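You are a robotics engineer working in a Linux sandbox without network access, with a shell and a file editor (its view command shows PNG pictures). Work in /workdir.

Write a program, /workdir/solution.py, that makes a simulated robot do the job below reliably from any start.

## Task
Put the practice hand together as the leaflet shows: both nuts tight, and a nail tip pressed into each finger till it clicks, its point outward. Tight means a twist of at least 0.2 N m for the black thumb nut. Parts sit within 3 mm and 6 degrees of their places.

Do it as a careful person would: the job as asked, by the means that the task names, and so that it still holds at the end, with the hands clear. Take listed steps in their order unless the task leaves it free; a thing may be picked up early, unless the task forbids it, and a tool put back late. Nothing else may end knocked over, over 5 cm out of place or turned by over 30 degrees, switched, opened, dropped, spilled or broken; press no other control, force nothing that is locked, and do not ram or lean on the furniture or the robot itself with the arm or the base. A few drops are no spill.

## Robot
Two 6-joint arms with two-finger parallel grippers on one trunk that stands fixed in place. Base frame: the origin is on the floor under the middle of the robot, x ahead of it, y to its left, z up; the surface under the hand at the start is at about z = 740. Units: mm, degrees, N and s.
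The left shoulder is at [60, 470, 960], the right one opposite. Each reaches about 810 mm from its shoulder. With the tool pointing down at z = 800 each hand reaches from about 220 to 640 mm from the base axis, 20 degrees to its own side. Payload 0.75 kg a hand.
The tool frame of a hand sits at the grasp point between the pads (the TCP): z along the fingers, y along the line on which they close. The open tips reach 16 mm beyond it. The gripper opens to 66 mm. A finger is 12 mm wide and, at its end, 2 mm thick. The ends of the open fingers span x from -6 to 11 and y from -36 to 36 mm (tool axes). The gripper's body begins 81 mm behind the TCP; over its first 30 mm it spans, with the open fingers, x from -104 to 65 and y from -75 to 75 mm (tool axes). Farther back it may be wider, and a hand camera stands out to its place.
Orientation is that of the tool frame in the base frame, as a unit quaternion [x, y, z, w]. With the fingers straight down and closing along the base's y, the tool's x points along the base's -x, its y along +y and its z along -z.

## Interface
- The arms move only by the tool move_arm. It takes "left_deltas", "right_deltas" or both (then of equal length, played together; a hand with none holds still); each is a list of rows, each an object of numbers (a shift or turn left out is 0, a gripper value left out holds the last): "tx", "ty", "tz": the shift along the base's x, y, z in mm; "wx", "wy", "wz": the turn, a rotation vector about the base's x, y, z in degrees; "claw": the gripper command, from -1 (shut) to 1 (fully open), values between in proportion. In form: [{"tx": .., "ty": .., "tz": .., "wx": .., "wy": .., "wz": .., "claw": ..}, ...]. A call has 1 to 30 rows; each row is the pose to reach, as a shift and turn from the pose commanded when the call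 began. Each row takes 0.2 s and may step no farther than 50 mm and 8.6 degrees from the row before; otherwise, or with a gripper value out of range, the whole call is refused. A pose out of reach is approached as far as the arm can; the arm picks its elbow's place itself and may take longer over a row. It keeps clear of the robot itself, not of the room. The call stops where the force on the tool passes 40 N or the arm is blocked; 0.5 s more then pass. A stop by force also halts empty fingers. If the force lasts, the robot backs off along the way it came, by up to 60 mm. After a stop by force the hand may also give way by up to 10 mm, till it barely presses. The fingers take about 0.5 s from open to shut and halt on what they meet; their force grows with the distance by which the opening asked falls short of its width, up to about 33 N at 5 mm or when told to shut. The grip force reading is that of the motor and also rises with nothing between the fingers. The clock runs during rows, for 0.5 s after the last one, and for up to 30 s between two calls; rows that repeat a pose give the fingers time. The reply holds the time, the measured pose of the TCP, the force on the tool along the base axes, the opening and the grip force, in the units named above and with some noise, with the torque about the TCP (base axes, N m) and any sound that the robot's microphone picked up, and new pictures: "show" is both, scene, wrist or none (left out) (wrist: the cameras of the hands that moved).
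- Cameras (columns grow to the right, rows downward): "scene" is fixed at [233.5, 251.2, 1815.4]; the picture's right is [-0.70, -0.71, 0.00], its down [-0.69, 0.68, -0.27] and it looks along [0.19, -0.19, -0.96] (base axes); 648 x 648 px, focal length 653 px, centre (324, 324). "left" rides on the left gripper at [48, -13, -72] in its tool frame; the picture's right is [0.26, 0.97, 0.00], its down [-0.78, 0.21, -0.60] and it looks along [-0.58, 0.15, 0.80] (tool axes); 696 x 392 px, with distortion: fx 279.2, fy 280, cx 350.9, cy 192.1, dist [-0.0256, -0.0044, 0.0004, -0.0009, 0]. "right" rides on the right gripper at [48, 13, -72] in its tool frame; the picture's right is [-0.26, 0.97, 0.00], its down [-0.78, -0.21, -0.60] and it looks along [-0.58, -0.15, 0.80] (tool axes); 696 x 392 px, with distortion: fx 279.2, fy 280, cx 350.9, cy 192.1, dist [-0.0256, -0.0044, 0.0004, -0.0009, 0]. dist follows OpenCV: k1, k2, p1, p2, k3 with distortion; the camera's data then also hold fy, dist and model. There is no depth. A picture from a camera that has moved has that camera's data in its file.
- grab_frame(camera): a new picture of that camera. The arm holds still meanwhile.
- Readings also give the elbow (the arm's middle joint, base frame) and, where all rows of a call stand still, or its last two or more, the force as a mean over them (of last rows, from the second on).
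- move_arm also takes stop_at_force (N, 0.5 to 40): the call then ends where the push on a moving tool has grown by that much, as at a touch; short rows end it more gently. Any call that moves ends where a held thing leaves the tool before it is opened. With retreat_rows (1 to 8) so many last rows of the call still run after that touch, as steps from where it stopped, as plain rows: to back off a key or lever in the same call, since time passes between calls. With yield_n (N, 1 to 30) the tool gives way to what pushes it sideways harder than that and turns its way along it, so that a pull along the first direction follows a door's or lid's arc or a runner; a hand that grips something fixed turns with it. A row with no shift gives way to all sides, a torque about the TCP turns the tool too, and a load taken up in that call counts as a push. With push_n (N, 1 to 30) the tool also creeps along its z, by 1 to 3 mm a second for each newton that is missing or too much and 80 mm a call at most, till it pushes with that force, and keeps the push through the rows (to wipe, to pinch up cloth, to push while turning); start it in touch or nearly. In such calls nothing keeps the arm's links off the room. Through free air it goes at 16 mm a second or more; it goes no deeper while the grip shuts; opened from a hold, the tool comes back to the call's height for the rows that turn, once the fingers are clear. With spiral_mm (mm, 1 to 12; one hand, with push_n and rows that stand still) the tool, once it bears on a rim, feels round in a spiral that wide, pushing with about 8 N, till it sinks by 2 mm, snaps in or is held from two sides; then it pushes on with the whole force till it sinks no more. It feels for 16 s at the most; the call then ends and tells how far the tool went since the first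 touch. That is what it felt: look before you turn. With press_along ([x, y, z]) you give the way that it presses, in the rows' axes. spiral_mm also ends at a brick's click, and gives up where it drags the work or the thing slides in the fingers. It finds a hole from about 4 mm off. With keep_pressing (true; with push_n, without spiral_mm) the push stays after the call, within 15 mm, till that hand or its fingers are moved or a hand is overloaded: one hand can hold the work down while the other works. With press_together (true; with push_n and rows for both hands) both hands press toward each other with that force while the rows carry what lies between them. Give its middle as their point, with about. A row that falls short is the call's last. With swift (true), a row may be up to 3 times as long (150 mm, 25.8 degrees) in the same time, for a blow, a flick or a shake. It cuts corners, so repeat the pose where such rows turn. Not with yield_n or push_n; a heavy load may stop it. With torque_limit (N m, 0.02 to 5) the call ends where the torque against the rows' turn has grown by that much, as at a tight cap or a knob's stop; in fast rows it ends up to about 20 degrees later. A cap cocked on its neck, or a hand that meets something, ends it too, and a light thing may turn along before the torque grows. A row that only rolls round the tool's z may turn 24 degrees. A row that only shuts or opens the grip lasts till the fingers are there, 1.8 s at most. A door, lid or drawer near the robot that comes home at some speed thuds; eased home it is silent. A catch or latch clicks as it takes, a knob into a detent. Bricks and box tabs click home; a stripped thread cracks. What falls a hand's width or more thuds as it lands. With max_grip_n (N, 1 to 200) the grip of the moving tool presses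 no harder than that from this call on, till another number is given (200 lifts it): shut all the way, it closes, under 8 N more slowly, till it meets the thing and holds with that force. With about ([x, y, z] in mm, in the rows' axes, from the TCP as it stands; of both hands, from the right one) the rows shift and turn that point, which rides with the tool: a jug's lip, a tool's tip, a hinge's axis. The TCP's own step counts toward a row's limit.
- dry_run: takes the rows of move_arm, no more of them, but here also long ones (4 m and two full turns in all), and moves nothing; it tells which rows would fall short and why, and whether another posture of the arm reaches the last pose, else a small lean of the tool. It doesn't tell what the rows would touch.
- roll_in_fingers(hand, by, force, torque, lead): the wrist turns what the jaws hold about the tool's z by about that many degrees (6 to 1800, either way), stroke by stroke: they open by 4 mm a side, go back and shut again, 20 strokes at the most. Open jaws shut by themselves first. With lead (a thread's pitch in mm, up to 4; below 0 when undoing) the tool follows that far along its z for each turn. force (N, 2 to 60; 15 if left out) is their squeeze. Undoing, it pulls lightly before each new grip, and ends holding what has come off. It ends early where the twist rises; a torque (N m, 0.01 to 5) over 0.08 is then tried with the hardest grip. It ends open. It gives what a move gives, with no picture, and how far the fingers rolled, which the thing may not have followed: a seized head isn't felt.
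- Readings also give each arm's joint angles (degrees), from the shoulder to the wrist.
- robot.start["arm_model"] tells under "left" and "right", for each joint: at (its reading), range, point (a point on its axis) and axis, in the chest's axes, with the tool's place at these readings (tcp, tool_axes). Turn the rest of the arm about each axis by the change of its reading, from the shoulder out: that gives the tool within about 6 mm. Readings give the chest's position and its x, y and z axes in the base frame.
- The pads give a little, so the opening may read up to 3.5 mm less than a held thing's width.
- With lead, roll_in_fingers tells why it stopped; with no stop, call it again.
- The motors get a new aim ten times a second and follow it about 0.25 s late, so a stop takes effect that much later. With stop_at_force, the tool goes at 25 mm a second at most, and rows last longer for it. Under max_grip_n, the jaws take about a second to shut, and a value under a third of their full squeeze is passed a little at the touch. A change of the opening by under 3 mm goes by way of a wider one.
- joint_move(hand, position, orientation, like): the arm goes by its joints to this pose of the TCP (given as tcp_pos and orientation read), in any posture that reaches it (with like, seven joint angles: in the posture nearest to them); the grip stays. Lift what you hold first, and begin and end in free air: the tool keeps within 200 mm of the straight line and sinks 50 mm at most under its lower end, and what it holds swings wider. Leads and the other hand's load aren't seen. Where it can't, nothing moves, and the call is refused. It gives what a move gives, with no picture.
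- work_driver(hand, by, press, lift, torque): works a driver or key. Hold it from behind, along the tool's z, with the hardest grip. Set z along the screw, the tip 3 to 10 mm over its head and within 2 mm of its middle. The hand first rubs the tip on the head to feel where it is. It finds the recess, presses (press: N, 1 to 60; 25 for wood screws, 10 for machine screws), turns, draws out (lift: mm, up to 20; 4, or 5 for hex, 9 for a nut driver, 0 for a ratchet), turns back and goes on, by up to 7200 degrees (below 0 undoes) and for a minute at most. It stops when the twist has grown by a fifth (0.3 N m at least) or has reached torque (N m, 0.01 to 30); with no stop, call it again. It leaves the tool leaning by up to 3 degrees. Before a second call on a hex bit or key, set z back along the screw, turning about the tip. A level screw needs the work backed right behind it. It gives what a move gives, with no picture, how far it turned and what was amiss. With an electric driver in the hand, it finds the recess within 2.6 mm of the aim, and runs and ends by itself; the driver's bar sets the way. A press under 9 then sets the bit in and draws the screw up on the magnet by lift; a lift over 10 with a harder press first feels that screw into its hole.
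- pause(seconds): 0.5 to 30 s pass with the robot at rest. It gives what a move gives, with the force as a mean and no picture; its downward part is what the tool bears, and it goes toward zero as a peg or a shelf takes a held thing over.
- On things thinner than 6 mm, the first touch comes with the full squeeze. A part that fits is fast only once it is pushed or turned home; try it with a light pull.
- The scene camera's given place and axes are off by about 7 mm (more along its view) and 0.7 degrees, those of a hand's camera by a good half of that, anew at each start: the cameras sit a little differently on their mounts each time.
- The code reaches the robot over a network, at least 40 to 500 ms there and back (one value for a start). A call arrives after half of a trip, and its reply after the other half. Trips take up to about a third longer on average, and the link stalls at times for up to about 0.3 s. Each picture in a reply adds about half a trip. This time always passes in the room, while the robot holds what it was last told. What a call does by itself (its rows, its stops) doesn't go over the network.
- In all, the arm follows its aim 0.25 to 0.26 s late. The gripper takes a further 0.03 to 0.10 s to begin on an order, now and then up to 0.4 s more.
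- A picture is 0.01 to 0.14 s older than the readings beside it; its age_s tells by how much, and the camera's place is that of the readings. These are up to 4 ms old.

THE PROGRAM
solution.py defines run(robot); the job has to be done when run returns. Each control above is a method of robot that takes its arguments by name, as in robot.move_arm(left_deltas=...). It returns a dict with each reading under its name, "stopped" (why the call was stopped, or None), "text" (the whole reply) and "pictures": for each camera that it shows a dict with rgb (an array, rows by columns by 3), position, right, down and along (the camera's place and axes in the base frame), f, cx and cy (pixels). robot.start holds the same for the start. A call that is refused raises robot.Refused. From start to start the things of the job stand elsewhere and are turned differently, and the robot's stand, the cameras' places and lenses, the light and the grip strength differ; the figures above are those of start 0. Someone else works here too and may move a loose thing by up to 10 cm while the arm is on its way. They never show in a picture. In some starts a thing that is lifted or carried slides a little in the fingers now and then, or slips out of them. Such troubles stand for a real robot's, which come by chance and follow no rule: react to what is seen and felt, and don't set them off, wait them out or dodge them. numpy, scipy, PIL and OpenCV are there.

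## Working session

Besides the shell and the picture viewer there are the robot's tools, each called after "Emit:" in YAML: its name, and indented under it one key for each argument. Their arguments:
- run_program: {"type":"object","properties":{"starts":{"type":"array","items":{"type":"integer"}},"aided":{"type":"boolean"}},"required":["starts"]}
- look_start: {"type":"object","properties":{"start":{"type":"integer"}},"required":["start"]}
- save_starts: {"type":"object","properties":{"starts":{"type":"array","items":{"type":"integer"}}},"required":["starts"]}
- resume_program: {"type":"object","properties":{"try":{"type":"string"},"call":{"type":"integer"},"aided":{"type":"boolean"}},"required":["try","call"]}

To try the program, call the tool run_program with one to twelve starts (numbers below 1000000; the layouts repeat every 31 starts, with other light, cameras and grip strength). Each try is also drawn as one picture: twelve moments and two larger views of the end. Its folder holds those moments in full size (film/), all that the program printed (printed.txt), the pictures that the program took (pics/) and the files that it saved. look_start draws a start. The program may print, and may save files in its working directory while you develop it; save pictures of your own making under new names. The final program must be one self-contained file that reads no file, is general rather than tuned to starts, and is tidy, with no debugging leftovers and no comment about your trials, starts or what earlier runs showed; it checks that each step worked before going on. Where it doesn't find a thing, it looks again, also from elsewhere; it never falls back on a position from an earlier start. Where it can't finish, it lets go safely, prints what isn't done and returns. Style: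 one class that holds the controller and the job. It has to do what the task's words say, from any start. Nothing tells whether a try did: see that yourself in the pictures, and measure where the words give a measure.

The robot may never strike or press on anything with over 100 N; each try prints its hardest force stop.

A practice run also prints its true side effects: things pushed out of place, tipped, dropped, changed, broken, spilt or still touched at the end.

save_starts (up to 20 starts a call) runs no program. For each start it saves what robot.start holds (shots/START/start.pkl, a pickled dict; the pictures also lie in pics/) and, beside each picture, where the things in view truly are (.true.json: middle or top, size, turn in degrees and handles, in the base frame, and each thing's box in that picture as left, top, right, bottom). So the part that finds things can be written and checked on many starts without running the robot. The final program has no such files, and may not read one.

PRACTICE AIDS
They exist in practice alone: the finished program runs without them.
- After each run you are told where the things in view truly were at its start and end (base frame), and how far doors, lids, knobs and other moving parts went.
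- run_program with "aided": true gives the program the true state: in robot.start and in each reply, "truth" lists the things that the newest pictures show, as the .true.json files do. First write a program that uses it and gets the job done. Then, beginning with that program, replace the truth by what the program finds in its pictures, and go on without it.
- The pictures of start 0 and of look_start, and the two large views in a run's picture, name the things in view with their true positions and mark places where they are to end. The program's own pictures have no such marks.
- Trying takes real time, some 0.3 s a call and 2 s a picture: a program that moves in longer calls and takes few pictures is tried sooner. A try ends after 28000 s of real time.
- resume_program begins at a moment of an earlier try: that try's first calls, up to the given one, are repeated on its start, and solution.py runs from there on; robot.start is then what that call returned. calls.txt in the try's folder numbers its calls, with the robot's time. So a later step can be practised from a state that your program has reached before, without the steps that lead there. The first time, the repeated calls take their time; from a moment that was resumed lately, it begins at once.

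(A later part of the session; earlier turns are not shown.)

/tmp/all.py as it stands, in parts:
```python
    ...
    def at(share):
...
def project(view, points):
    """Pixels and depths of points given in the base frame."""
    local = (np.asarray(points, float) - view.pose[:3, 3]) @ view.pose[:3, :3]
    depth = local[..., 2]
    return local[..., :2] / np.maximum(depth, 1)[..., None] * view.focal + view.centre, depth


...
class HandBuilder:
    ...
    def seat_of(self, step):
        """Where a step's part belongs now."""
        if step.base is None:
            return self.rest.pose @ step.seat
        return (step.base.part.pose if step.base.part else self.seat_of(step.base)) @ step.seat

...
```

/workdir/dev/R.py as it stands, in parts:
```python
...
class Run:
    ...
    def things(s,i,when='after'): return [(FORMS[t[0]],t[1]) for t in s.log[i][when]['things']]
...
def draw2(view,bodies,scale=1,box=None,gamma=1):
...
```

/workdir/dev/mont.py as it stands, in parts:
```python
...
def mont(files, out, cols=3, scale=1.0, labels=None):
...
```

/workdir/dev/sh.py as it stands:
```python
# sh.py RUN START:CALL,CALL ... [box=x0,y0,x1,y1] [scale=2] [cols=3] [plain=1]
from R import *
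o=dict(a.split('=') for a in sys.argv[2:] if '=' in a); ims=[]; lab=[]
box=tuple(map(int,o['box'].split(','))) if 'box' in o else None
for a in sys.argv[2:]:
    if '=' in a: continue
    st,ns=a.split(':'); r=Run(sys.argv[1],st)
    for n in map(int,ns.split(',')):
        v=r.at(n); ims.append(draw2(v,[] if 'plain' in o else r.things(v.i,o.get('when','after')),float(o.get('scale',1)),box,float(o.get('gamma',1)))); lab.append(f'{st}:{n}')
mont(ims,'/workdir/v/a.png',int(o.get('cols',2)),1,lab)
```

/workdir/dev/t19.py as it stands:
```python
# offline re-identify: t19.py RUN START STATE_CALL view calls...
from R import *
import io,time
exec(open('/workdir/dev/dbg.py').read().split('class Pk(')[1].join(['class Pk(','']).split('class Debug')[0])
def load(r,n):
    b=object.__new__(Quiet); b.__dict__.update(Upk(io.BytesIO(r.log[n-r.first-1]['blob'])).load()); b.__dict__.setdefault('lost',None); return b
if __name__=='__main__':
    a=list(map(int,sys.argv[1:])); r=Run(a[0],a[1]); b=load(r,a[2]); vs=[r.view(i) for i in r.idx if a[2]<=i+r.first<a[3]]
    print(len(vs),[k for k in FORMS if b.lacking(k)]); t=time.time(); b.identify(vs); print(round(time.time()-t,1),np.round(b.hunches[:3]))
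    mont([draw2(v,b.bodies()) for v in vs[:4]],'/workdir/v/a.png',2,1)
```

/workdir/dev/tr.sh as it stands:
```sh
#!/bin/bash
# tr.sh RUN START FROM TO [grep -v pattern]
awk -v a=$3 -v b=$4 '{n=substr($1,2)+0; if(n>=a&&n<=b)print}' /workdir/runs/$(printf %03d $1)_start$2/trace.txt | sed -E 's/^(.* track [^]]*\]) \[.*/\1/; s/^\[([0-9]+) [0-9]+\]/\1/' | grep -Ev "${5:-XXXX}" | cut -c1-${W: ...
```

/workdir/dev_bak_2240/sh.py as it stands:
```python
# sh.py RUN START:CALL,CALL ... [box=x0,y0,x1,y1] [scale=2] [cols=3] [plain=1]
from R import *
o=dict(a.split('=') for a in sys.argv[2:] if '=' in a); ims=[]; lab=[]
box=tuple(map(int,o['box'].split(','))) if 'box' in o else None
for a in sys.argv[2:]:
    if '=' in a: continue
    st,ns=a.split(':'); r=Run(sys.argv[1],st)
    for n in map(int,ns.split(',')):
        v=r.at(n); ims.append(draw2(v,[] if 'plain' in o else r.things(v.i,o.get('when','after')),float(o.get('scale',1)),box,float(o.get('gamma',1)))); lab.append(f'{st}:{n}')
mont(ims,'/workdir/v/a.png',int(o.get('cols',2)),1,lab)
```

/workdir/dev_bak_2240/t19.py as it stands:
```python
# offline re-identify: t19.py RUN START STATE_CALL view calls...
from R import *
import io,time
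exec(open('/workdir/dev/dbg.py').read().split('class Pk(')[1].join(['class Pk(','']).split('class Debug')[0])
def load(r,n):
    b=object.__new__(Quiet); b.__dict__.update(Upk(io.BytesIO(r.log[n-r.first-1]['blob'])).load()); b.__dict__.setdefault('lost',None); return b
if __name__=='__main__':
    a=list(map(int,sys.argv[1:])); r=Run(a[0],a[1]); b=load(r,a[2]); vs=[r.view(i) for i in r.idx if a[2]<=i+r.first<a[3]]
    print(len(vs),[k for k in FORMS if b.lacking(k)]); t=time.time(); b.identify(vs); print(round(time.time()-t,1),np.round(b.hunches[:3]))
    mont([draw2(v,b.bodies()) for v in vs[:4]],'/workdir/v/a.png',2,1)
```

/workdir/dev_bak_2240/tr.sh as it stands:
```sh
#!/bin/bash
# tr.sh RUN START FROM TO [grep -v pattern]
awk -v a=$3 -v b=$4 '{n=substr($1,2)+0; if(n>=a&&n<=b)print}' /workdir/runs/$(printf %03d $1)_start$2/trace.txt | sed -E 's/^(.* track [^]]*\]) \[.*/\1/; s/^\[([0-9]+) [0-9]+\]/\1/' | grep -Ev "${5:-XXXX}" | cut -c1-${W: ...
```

```bash
cd /workdir/dev; cat > t34.py <<'EOF'
from t19 import *
ims=[];lab=[]
for a in sys.argv[1:]:
    n,st,c=a.split(':'); r=Run(n,st); v=r.at(int(c)); b=load(r,int(c)); step=next(s for s in b.steps if not s.part); S=b.seat_of(step); p=project(v,S[:3,3])[0]
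    ims.append(draw2(v,r.things(v.i),4,(int(p[0])-60,int(p[1])-50,120,130),1.6)); lab.append(a)
mont(ims,'/workdir/v/a.png',4,1,lab)
EOF
python3 t34.py 28:26:1015 28:26:1028 28:26:1041 26:46:947 28:27:917 28:27:1017 26:10:773 28:17:1345; W=130 bash tr.sh 28 26 1005 1047 'track (rest)|press'
```

```text
1005 approach [2.6 0.6 -7.] [0.4 0.6 -2.3] [-0.5 -0.2 -1.1] [-0.4 -0.3 -0.6] [-0.1 0.3 0.]
1006 closed 12.9 27.6 [0.41 -0.81 0.2 -0.2 0.02 0.2]
1009 track nail 0.93 71 [0.09 0.16 -0.14 0.03 -0.28 0.21]
1009 track medium finger 0.87 92 [-1.88 0.42 0.08 0.01 0.04 0.06]
1014 approach [1.8 -0.8 -6.] [1. 0. -3.1] [0.8 -0.3 -1.4] [0.6 0. 0.3] [0.1 0.1 -0.]
1015 enter [-0.29 -0.43 6.33] [-4.2 -4.5 1.4]
1023 track nail 0.94 71 [-0.01 0.05 -0.17 -0.02 -0.28 0.16]
1023 track medium finger 0.89 94 [0.2 -0.14 -0.01 0. 0.03 0.61]
1027 approach [3. -0.5 -8.2] [1.7 -0.6 -2.1] [-0. 0.2 0.2] [-0. 0.1 -0.1]
1028 enter [0.74 0.41 6.1] [-3.5 -5.2 1.]
1036 track nail 0.94 71 [0.03 0.04 -0.1 0.21 -0.44 0.06]
1036 track medium finger 0.89 103 [0.87 -0.21 -0.21 0.03 -0.03 0.69]
1041 approach [3.5 -0.5 -7.3] [1.3 -0.4 -2.3] [0.6 -0.4 -0.8] [-0.2 -0.3 -0.8] [0.1 0.2 -0.2]
1042 enter [1.09 1.13 5.38] [-4.4 -4.6 2.6]
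1046 TEXT heard: snap
1046 seated [-0.22 -0.2 -1.14]
```

View /workdir/v/a.png

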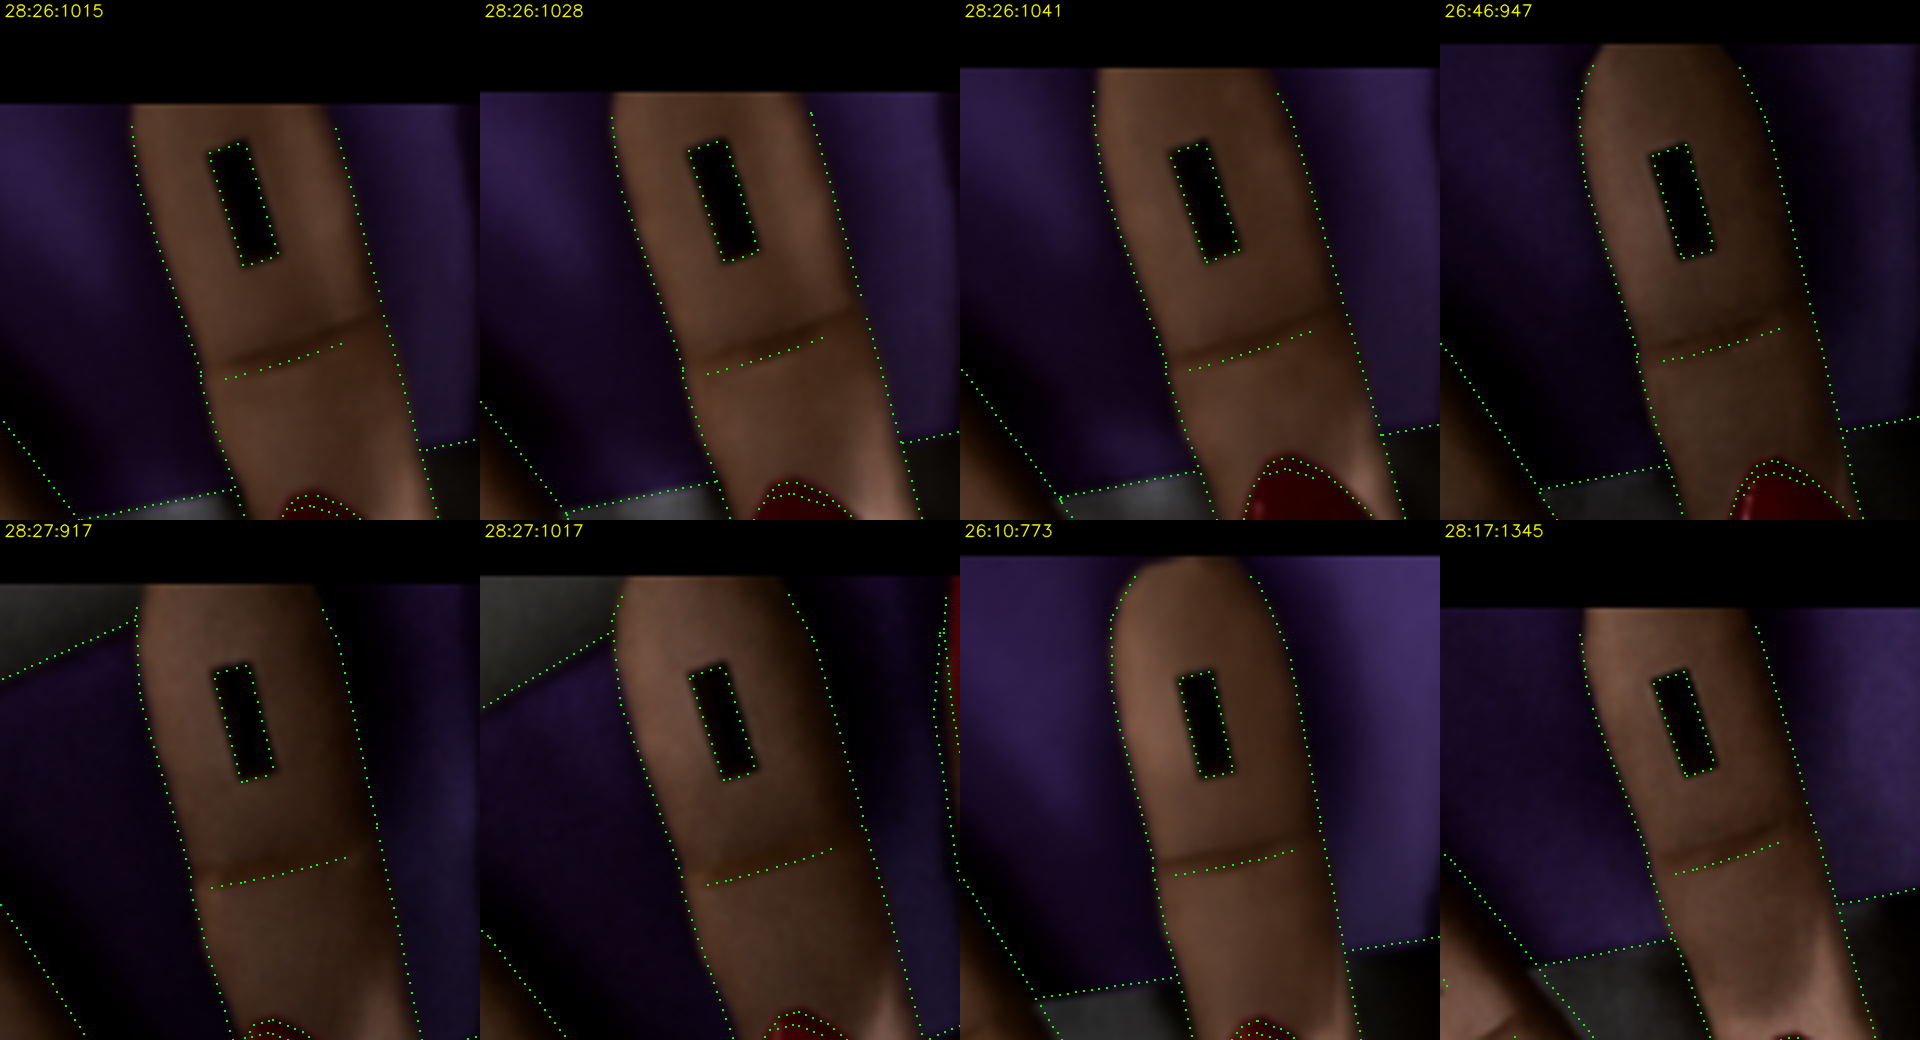

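```bash
cd /workdir/dev; python3 sh.py 28 27:925,1027,1036,1038,1046,1054,1064,1073,1102,1126 box=290,30,160,160 scale=2.4 cols=5 gamma=0.7
```

```text
(no output)
```

View /workdir/v/a.png

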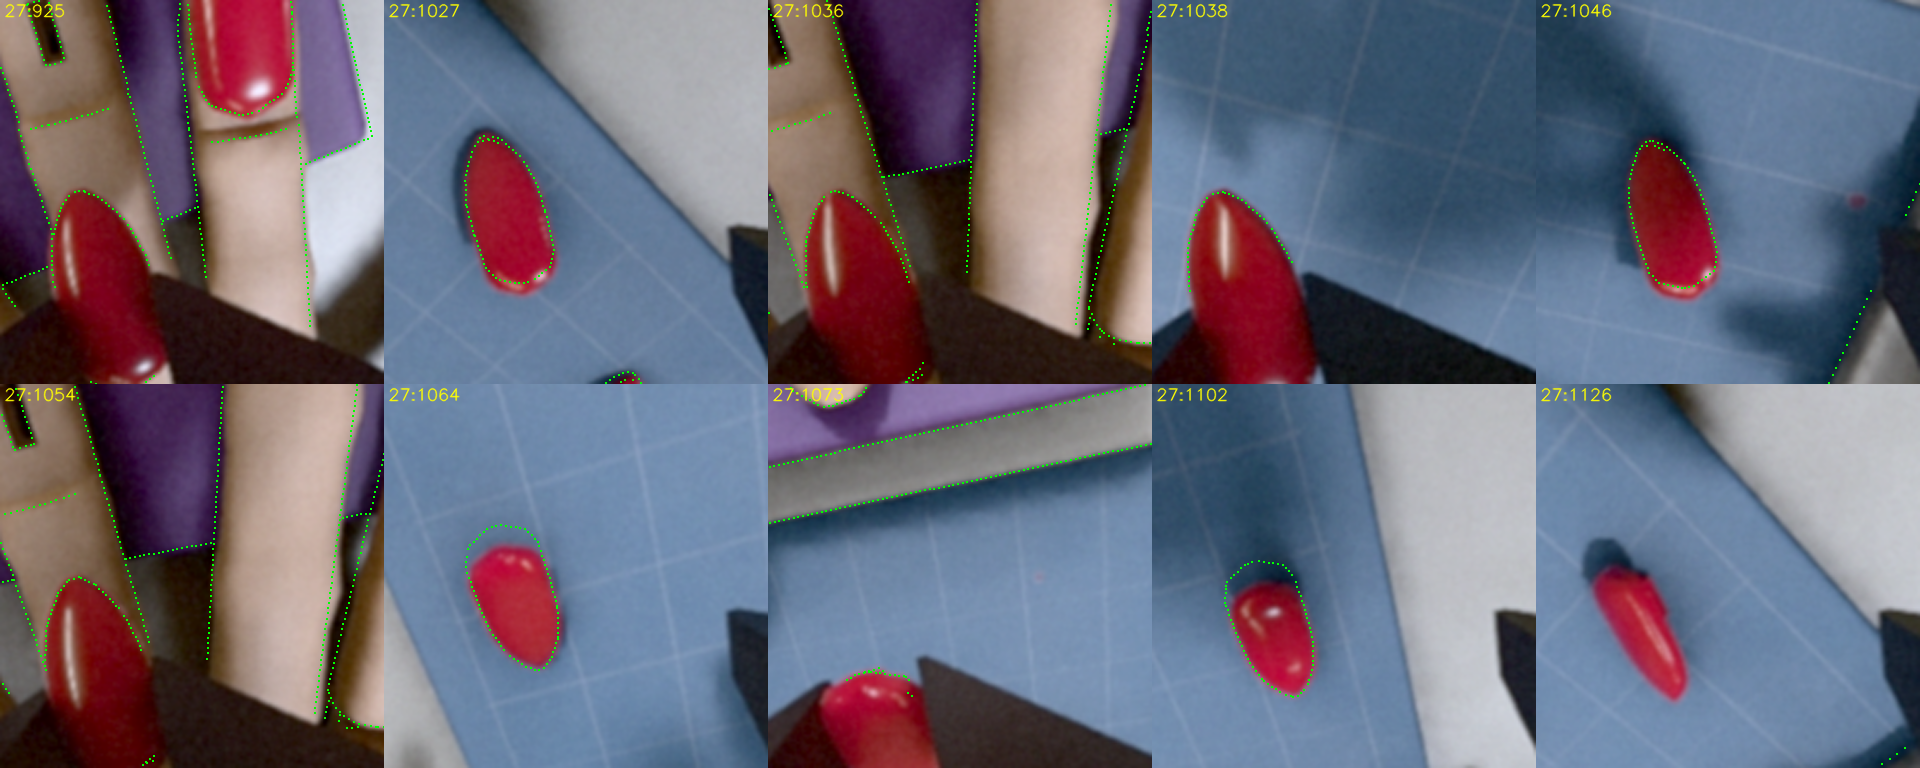

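```bash
cd /workdir/dev; wc -l p*.py; cat p8_skills.py
```

```text
   108 p0_geom.py
   189 p1_arm.py
   256 p2_vision.py
   122 p3_models.py
   252 p4_find.py
   125 p5_plan.py
   417 p6_control.py
   135 p7_choose.py
   374 p8_skills.py
     8 ps.py
  1986 total

    # ------------------------------------------------------------ handling parts

    def room_for_jaws(self, tool, move):
        """How wide to open the jaws round a part."""
        for spare in (20, 15, 11, 8, 6):
            opening = min(move.width + spare, WIDE_OPEN)
            if self.clearance(shifted(tool, 1.5 * UP), opening, None, move.ignored[1:]) > min(spare / 5, 3):
                break
        return opening

    def grasp(self, move):
        """Shuts the jaws on a thing. Returns False if it lies so differently that the plan has to be renewed."""
        arm, thing = move.arm, move.thing
        planned = thing.pose @ move.grip
        self.travel(arm, self.short_of(arm, planned, 12) @ pose([0, 0, -26]), WIDE_OPEN)
        if (self.track(self.look(arm), thing, (2, 2, 0.5, 1, 1, 2)) or 0) < 0.6:
            self.lose(thing, 'is not where it was')
        goal = thing.pose @ move.grip
        if norm(twist_between(planned, goal)) > 8:
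            return False
        self.glide(arm, self.short_of(arm, goal, 20), opening=self.room_for_jaws(goal, move))
        miss = self.approach(arm, goal, tolerance=0.7 if thing.kind == 'nail' else 1.2)
        if norm(miss) > 4:
            raise RuntimeError(f'the jaws did not get round the {thing.kind}')
        self.hold(arm, opening=0, max_grip_n=FIRM_GRIP)
        self.say('   closed', arm.width, self.reply[arm.name + '_grip_force'], twist_between(arm.tool, goal))  #D
        if not -5 < arm.width - move.width < 4:
            raise RuntimeError(f'the jaws missed the {thing.kind}')
        return True

    def lift(self, move):
        arm, thing, self.move = move.arm, move.thing, move
        arm.held, thing.local, thing.width = thing, inverse(arm.tool) @ thing.pose, arm.width
        thing.local[1, 3] -= carry(thing.local @ move.grip, TIP)[1]
        self.glide(arm, shifted(arm.tool, UP * 20), 4)

    def release(self, move):
        arm = move.arm
        self.press(arm, 0 * UP, 1)
        arm.held = None
        self.hold(arm, opening=self.room_for_jaws(arm.tool, move))
        self.glide(arm, arm.tool @ pose([0, 0, -32]), 5)
        self.hold(arm, opening=WIDE_OPEN)

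    def way_down(self, move):
        """Tool poses that put the held part's lowest point on the ground, and from there undo its swing in the jaws."""
        goal, points = move.goal @ move.grip, move.thing.form.points
        swing = turn_vector((move.thing.local @ move.grip)[:3, :3])[1]
        stages = [carry(goal @ pose(TIP, ry(-angle)) @ pose(-TIP) @ move.thing.local, points)
                  for angle in np.linspace(0, swing, int(abs(swing) / 3) + 1)]
        foot, ground = stages[0][:, 2].argmin(), ground_under(self.slabs(), move.goal[None, :3, 3])[0]
        return [shifted(goal, [*(stages[-1] - stage)[foot, :2], ground - stage[:, 2].min()]) for stage in stages]

    def set_down(self, move):
        arm, thing = move.arm, move.thing
        self.travel(arm, self.short_of(arm, self.way_down(move)[0], 15 + 40 * (thing.kind == 'dome')))
        self.track_held(self.look(arm), arm)
        way = self.way_down(move)
        with suppress(RuntimeError):
            self.follow(arm, steps_along(sweep(arm, arm.tool, way[0]), 3) + way[1:])
        self.release(move)
        thing.pose = flat(*move.goal[:2, 3], ground_under(self.slabs(), move.goal[None, :3, 3])[0], yaw_of(move.goal))
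        if (self.track(self.look(arm), thing, (2, 2, 0.5, 0.5, 0.5, 3)) or 0) < 0.68:
            self.lose(thing, 'does not lie as it was put down')

    def put_aside(self, move):
        """Puts the held part down on the nearest free spot."""
        spots, costs = self.free_spots(move.thing)
        costs += strain(move.arm, spots @ move.grip) + norm((spots - move.thing.pose)[:, :3, 3], axis=1) / 200
        best = min(np.argsort(costs)[:15],
                   key=lambda index: costs[index] + self.crowding(spots[index] @ move.grip, move.width, move.ignored))
        move.goal = spots[best]
        self.set_down(move)

    def offset(self, thing, step):
        """How far the mouth of a part is from where it belongs."""
        return carry(thing.pose, step.mouth) - carry(self.seat_of(step), step.mouth)

    def sits(self, thing, step):
        offset, turned = self.offset(thing, step), inverse(self.seat_of(step)) @ thing.pose
        period = SYMMETRY.get(thing.kind, 360)
        askew = thing.kind not in ROUND and abs((yaw_of(turned) + period / 2) % period - period / 2) > 5
        return norm(offset[:2]) < 2.5 and -2.5 < offset[2] < step.stop + 2.5 and tilt_of(turned) < 5 and not askew

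    def tool_over(self, move, step, height):
        """The tool's pose with the held part this far above its seat."""
        return shifted(self.seat_of(step) @ move.turn, UP * height) @ inverse(move.thing.local)

    def take_aim(self, move, step):
        """Measures the held part and its seat, from aside if the one hides the other, and ends short of the seat."""
        arm, base, nail = move.arm, step.base.part if step.base else self.rest, step.kind == 'nail'
        scores = []
        for aside in ASIDES[nail:]:
            tool = self.short_of(arm, self.tool_over(move, step, step.entry), 16) @ pose(aside)
            if any(aside) and (strain(arm, tool) > 5 or self.clearance(tool, arm.width, arm.held) < 5):
                continue
            self.travel(arm, tool)
            view = self.look(arm)
            score = self.track_held(view, arm) or 0
            slip = move.thing.local @ move.grip
            if score < 0.45 or tilt_of(slip) > 25 or norm(carry(slip, TIP) - TIP) > 6 and not nail:
                raise RuntimeError(f'the {step.name} has shifted in the jaws')
            if nail:
                self.track(view, self.rest)
            scores.append(self.track(view, base, (1, 1, 0.4, 0.1, 0.1, 1 if nail else 0.4)))
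            if (scores[-1] or 0) > 0.55 and np.diag(base.spread)[:2].max() < 0.5 ** 2:
                break
        if any(scores) and max(filter(None, scores)) < 0.45:
            self.lose(self.rest, 'is not where it was')
        hover = self.short_of(arm, self.tool_over(move, step, step.entry), 16)
        if norm(twist_between(arm.tool, hover)) > 5:
            self.glide(arm, hover, 12)

    def bear_down(self, move, step, forces, height, aim=0 * UP):
        """Presses the held part down and toward its place, ever harder. Returns True once it is below a height."""
        for force in forces:
            offset = self.offset(move.thing, step) - aim
            if offset[2] < height or self.clicked:
                break
            sideways = np.interp(norm(offset[:2]), (0.7, 1.2, 2.5), (0, 3, 5)) * unit(offset * [1, 1, 0])
            self.press(move.arm, -force * UP - sideways)
            self.say('  press', force, offset, '->', self.offset(move.thing, step), move.arm.force, move.arm.width)  #D
        return self.offset(move.thing, step)[2] < height or self.clicked

    def slide_on(self, move, step, attempt):
        """One try at getting the held part onto its studs, pins, peg or socket, and down to its seat."""
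        arm, thing, nail = move.arm, move.thing, step.kind == 'nail'
        scatter = rz(137 * attempt) @ [0.15 * max(attempt - 2, 0), 0, 0]
        goal = shifted(self.tool_over(move, step, step.entry + 1), scatter)
        miss = self.approach(arm, goal, carry(thing.local, step.mouth), 0.65)
        if norm(miss[:2]) > (1.5 if nail else 2.5):
            return False
        self.inch(arm, (miss[2] - 1.5) * UP)
        self.say('  enter', self.offset(thing, step), arm.force)  #D
        if nail:
            return self.bear_down(move, step, (3, 7, 12, 16, 20), -3, scatter) and self.clicked
        if not self.bear_down(move, step, (3, 3.5), step.entry - 2, scatter):
            return False
        self.glide(arm, self.tool_over(move, step, max(step.entry - 7, step.stop)), 1.5)
        self.bear_down(move, step, (3,), step.entry - 5)
        self.track_held(self.look(arm), arm)
        offset = self.offset(thing, step)
        self.say('  in', offset, twist_between(self.seat_of(step) @ move.turn, thing.pose)[3:], arm.force, arm.width)  #D
        if offset[2] > step.entry - 3 or norm(offset[:2]) > 2.5:
            return False
        if offset[2] > step.stop + 3:
            self.glide(arm, self.tool_over(move, step, step.stop), 4)
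        self.bear_down(move, step, (3, 6, 6, 10), step.stop + 1)
        return self.offset(thing, step)[2] < max(step.stop + 2, step.entry - 15)

    def insert(self, move, step):
        """Brings the held part over its seat, slides it home and lets go."""
        arm, thing, self.clicked = move.arm, move.thing, False
        for attempt in range(12):
            self.take_aim(move, step)
            if self.slide_on(move, step, attempt):
                break
            self.glide(arm, shifted(arm.tool, UP * (step.entry + 10 - self.offset(thing, step)[2])), 3)
        else:
            raise RuntimeError(f'the {step.name} does not go on')
        self.say('  seated', self.offset(thing, step))  #D
        if step.kind == 'nail':
            step.part, thing.step = thing, step
        self.release(move)
        if not step.part:
            self.inspect(arm, thing, self.seat_of(step) @ move.turn @ pose(UP * step.stop))

    def inspect(self, arm, thing, expected):
        """Measures a part that has just been let go, starting from where it was and from where it should be."""
        view, before = self.look(arm), self.rest.pose
        self.track(view, self.rest)
        best = max((fit([view], thing.form, self.rest.pose @ inverse(before) @ prior, loose(0.6, 0.6, 1, 1, 1, 1.5),
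                        self.bodies(thing) + [(MAT, self.mat)], (6, 3, 2)) for prior in (expected, thing.pose)),
                   key=lambda one: one.score - 0.02 * norm(twist_between(one.pose, expected)))
        thing.pose, thing.spread = best.pose, best.spread
        self.say('  final', round(best.score, 2), twist_between(self.rest.pose @ inverse(before) @ expected, thing.pose))  #D
        if best.score < 0.55:
            self.lose(thing, 'is not on its seat')

    def carry_out(self, move, step=None):
        if move.cost >= OUT_OF_REACH:
            raise RuntimeError(f'the {move.thing.kind} is out of reach')
        self.say('MOVE', step.name if step else '~' + move.thing.kind, round(move.cost, 1), move.arm.name, carry(move.grip, TIP), turn_vector(move.grip[:3, :3] @ DOWN).round(), self.where(move.goal), 'relay' * (move.turn is None))  #D
        if self.grasp(move):
            self.lift(move)
            if move.turn is None:
                self.set_down(move)
            else:
                self.insert(move, step)

    def drag(self, pull):
        """Pulls the rest along a series of poses by one of its handles."""
        rest, grips = self.rest, grips_for('rest')
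        rows = np.nonzero(norm(grips.tools[:, :3, :3] @ TIP + grips.tools[:, :3, 3] - pull.handle, axis=1) < 1)[0]
        costs = np.array([strain(arm, pull.way[:, None] @ grips.tools[rows]).max(axis=0) for arm in self.arms])
        costs += grips.costs[rows] + self.dice.random(costs.shape) * self.mishaps / 2
        options = [(costs[hand, index] + self.crowding(rest.pose @ grips.tools[rows[index]], grips.widths[rows[0]], ()),
                    hand, rows[index]) for hand, index in zip(*np.divmod(np.argsort(costs, axis=None)[:25], len(rows)))]
        cost, hand, row = min(options)
        arm = self.arms[hand]
        self.say('MOVE rest', round(cost, 1), arm.name, pull.handle, len(pull.way) - 1, self.where(pull.way[-1]))  #D
        if cost >= OUT_OF_REACH:
            raise RuntimeError('the rest cannot be pulled nearer')
        move = Record(arm=arm, thing=rest, grip=grips.tools[row], width=grips.widths[row], ignored=())
        if not self.grasp(move):
            return
        grip = inverse(rest.pose) @ arm.tool
        tools = rest.pose @ inverse(pull.way[0]) @ pull.way @ grip
        self.follow(arm, [tool for pair in zip(tools, tools[1:]) for tool in steps_along(straight(*pair), 6)], DRAG_FORCE)
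        heading = unit((tools[-1] - tools[-2])[:3, 3])
        self.play(arm, [shifted(arm.aim, heading * np.clip((tools[-1] - arm.tool)[:3, 3] @ heading, 0, 15) * share)
                        for share in (0.4, 0.8, 1, 1)])
        rest.pose = flat(*(arm.tool @ inverse(grip))[:2, 3], MAT_TOP, yaw_of(arm.tool @ inverse(grip)))
        self.pulls += 1
        self.release(move)
        self.glide(arm, arm.tool @ pose([0, 0, -45]))
        view, pivot = self.look(arm), carry(rest.pose, pull.handle)
        best = max((fit([view], rest.form, pose(pivot, rz(angle)) @ shifted(rest.pose, -pivot),
                        loose(6, 6, 0.3, 0.1, 0.1, 5), self.bodies(rest) + [(MAT, self.mat)], (20, 10, 5, 2.5))
                    for angle in (0, -8, 8, -16, 16)), key=lambda one: one.score)
        self.say('  dragged', round(best.score, 2), twist_between(pull.way[-1], best.pose)[[0, 1, 5]])  #D
        rest.pose, rest.spread = best.pose, best.spread
        if best.score < 0.7:
            self.lose(rest, 'did not follow the pull')

    def wound_back(self, arm, step, inset=0.0):
        """The tool round a nut, rolled back as far as it goes, with the nut `inset` mm along the jaws."""
        tool = pose(self.seat_of(step)[:3, 3]) @ SCREWING
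        return tool @ flat(0, 0, 0, -STROKE - read_joints(arm.shoulder, arm.errors, tool)[5]) @ pose([-inset, 0, 0])

    def twist(self, arm):
        """The torque against the tool's clockwise roll."""
        return -arm.read[:3, 2] @ self.reply[arm.name + '_moment']

    def tighten(self, step):
        """Screws a nut down in strokes, then twists it as hard as the jaws can. Returns True if it is tight."""
        arm = min(self.arms, key=lambda one: strain(one, self.wound_back(one, step)))
        nut, seated, torque, friction = step.part, False, 0, []
        self.travel(arm, self.short_of(arm, self.wound_back(arm, step), 25), WIDE_OPEN)
        if (self.track(self.look(arm), self.rest, (1, 1, 0.4, 0.1, 0.1, 0.4)) or 1) < 0.45:
            self.lose(self.rest, 'is not where it was')
        self.hold(arm, opening=42)
        for _ in range(13):
            goal = self.wound_back(arm, step, TIP[0] if seated else 0.5)
            miss = carry(goal, TIP) - carry(arm.tool, TIP)
            if seated or norm(miss[:2]) > 2.5 or abs(miss[2]) > 4:
                self.glide(arm, self.short_of(arm, goal, 14))
                self.approach(arm, goal)
            self.press(arm, 0 * UP, 1)
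            self.hold(arm, opening=0, max_grip_n=FIRM_GRIP)
            if arm.width < 20:
                raise RuntimeError(f'the jaws missed the {step.name}')
            if seated:
                twists = [0]
                while len(twists) < 8 and arm.width > 21 and max(twists) < 2 * TIGHT_TORQUE:
                    self.roll(arm, 10, 4)
                    twists.append(self.twist(arm) - np.median(friction))
                torque = max(torque, *twists)
                self.say('TIGHT', np.round(twists, 2), np.median(friction).round(2), arm.width, self.reply[arm.name + '_grip_force'])  #D
                seated = max(twists) > 0.7 * TIGHT_TORQUE
            else:
                self.roll(arm, 2 * STROKE, 10.5, torque_limit=TIGHT_TORQUE)
                seated = bool(self.reply['stopped']) or self.twist(arm) > TIGHT_TORQUE
                self.say('  stroke', miss, arm.joints[5].round(), self.reply[arm.name + '_moment'], arm.width, seated)  #D
            self.hold(arm, opening=38)
            if torque > 1.5 * TIGHT_TORQUE:
                break
            self.roll(arm, -STROKE - arm.joints[5], 23)
            friction.append(-self.twist(arm))
        self.glide(arm, shifted(arm.tool, UP * 30))
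        self.hold(arm, opening=WIDE_OPEN)
        self.track(self.look(arm), nut, (0.3, 0.3, 4, 0.1, 0.1, 0.1))
        self.say('NOTE nut', self.offset(nut, step))  #D
        return torque > TIGHT_TORQUE and self.offset(nut, step)[2] < 3

    # ------------------------------------------------------------ the job

    def search(self, kind):
        """Looks for a kind of thing where it was last seen or there is a hint of it, and all over the table."""
        visited = []
        for surveyor in [None, None, *sorted(self.arms, key=lambda one: one.parked), None, None, None]:
            hunches = [point for point in self.hunches if all(norm(point - other) > 40 for other in visited)]
            if not self.lacking(kind):
                break
            if surveyor:
                self.identify(self.survey(surveyor))
            elif hunches:
                arm = min(self.arms, key=lambda one: norm(one.shoulder - hunches[0]) + 60 * one.parked)
                heading = bearing(hunches[0] - arm.shoulder)
                visited.append(hunches[0])
                self.identify([self.look_at(arm, hunches[0], 240, heading + change) for change in (-110, 0, 110)])
            self.hunches = self.hunches[:2] + hunches[:2]

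    def spares(self, kind):
        """The things of a kind that aren't built in yet."""
        self.search(kind)
        spares = [thing for thing in self.things if thing.kind == kind and not thing.step]
        if not spares:
            raise RuntimeError(f'no {kind} is to be found')
        return spares

    def fetch_rest(self):
        """One move toward having the rest where the arms reach all of it. Returns True once it is there."""
        self.spares('rest')
        for kind in FORMS:
            self.search(kind)
        pull = self.plan_drag(2 + self.pulls / 2)
        if pull and pull.in_the_way:
            self.carry_out(self.plan(pull.in_the_way[0], None, [(self.rest.form, frame) for frame in pull.swept]))
        elif pull:
            self.drag(pull)
        return not pull

    def fit_part(self, step):
        """One move toward having a step's part on its seat. Returns True once it is there."""
        if step.part:
            return True
        self.spares('rest')
        spares = self.spares(step.kind)
        for thing in spares:
            if self.sits(thing, step):
                step.part, thing.step = thing, step
                return True
        self.carry_out(min((self.plan(thing, step) for thing in spares), key=lambda move: move.cost), step)
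        return False

    def recover(self):
        """Puts down what is held, and gets the jaws clear."""
        for arm in self.arms:
            if arm.held:
                self.put_aside(self.move)
            elif not arm.parked:
                self.hold(arm, opening=min(arm.width + 8, WIDE_OPEN))
                self.glide(arm, arm.tool @ pose([0, 0, -30 * (arm.tool[2, 3] < MAT_TOP + 120)]))

    def persist(self, action, *arguments):
        """Repeats an action till it returns True, and recovers from what goes wrong on the way."""
        self.mishaps, troubled = 0, False
        for _ in range(40):
            try:
                if troubled:
                    self.recover()
                troubled = False
                if self.mishaps > 12:
                    break
                if action(*arguments):
                    return True
            except (RuntimeError, self.robot.Refused) as trouble:
                self.say('TROUBLE', trouble)  #D
                if isinstance(trouble, self.robot.Refused):
                    self.forget_aims()
                self.mishaps, troubled = self.mishaps + 1, True
        return False

    def assemble(self):
        jobs = [('find the mat', self.get_bearings), ('bring the rest within reach', self.fetch_rest)]
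        for step in self.steps:
            jobs.append((f'fit the {step.name}', self.fit_part, step))
            if step.kind == 'nut':
                jobs.append((f'tighten the {step.name}', self.tighten, step))
        del jobs[:getattr(self, 'done', 0)]  #D
        while jobs and self.persist(*jobs[0][1:]):
            self.done = getattr(self, 'done', 0) + 1  #D
            del jobs[0]
        self.persist(self.stand_clear)
        print(f'Not done: {jobs[0][0]}, and the {len(jobs) - 1} steps after it.' if jobs else
              'The practice hand is put together.')

    def stand_clear(self):
        for arm in sorted(self.arms, key=lambda one: -SIDE[one.name] * one.tool[1, 3]):
            if not arm.parked:
                self.park(arm)
        return True
```

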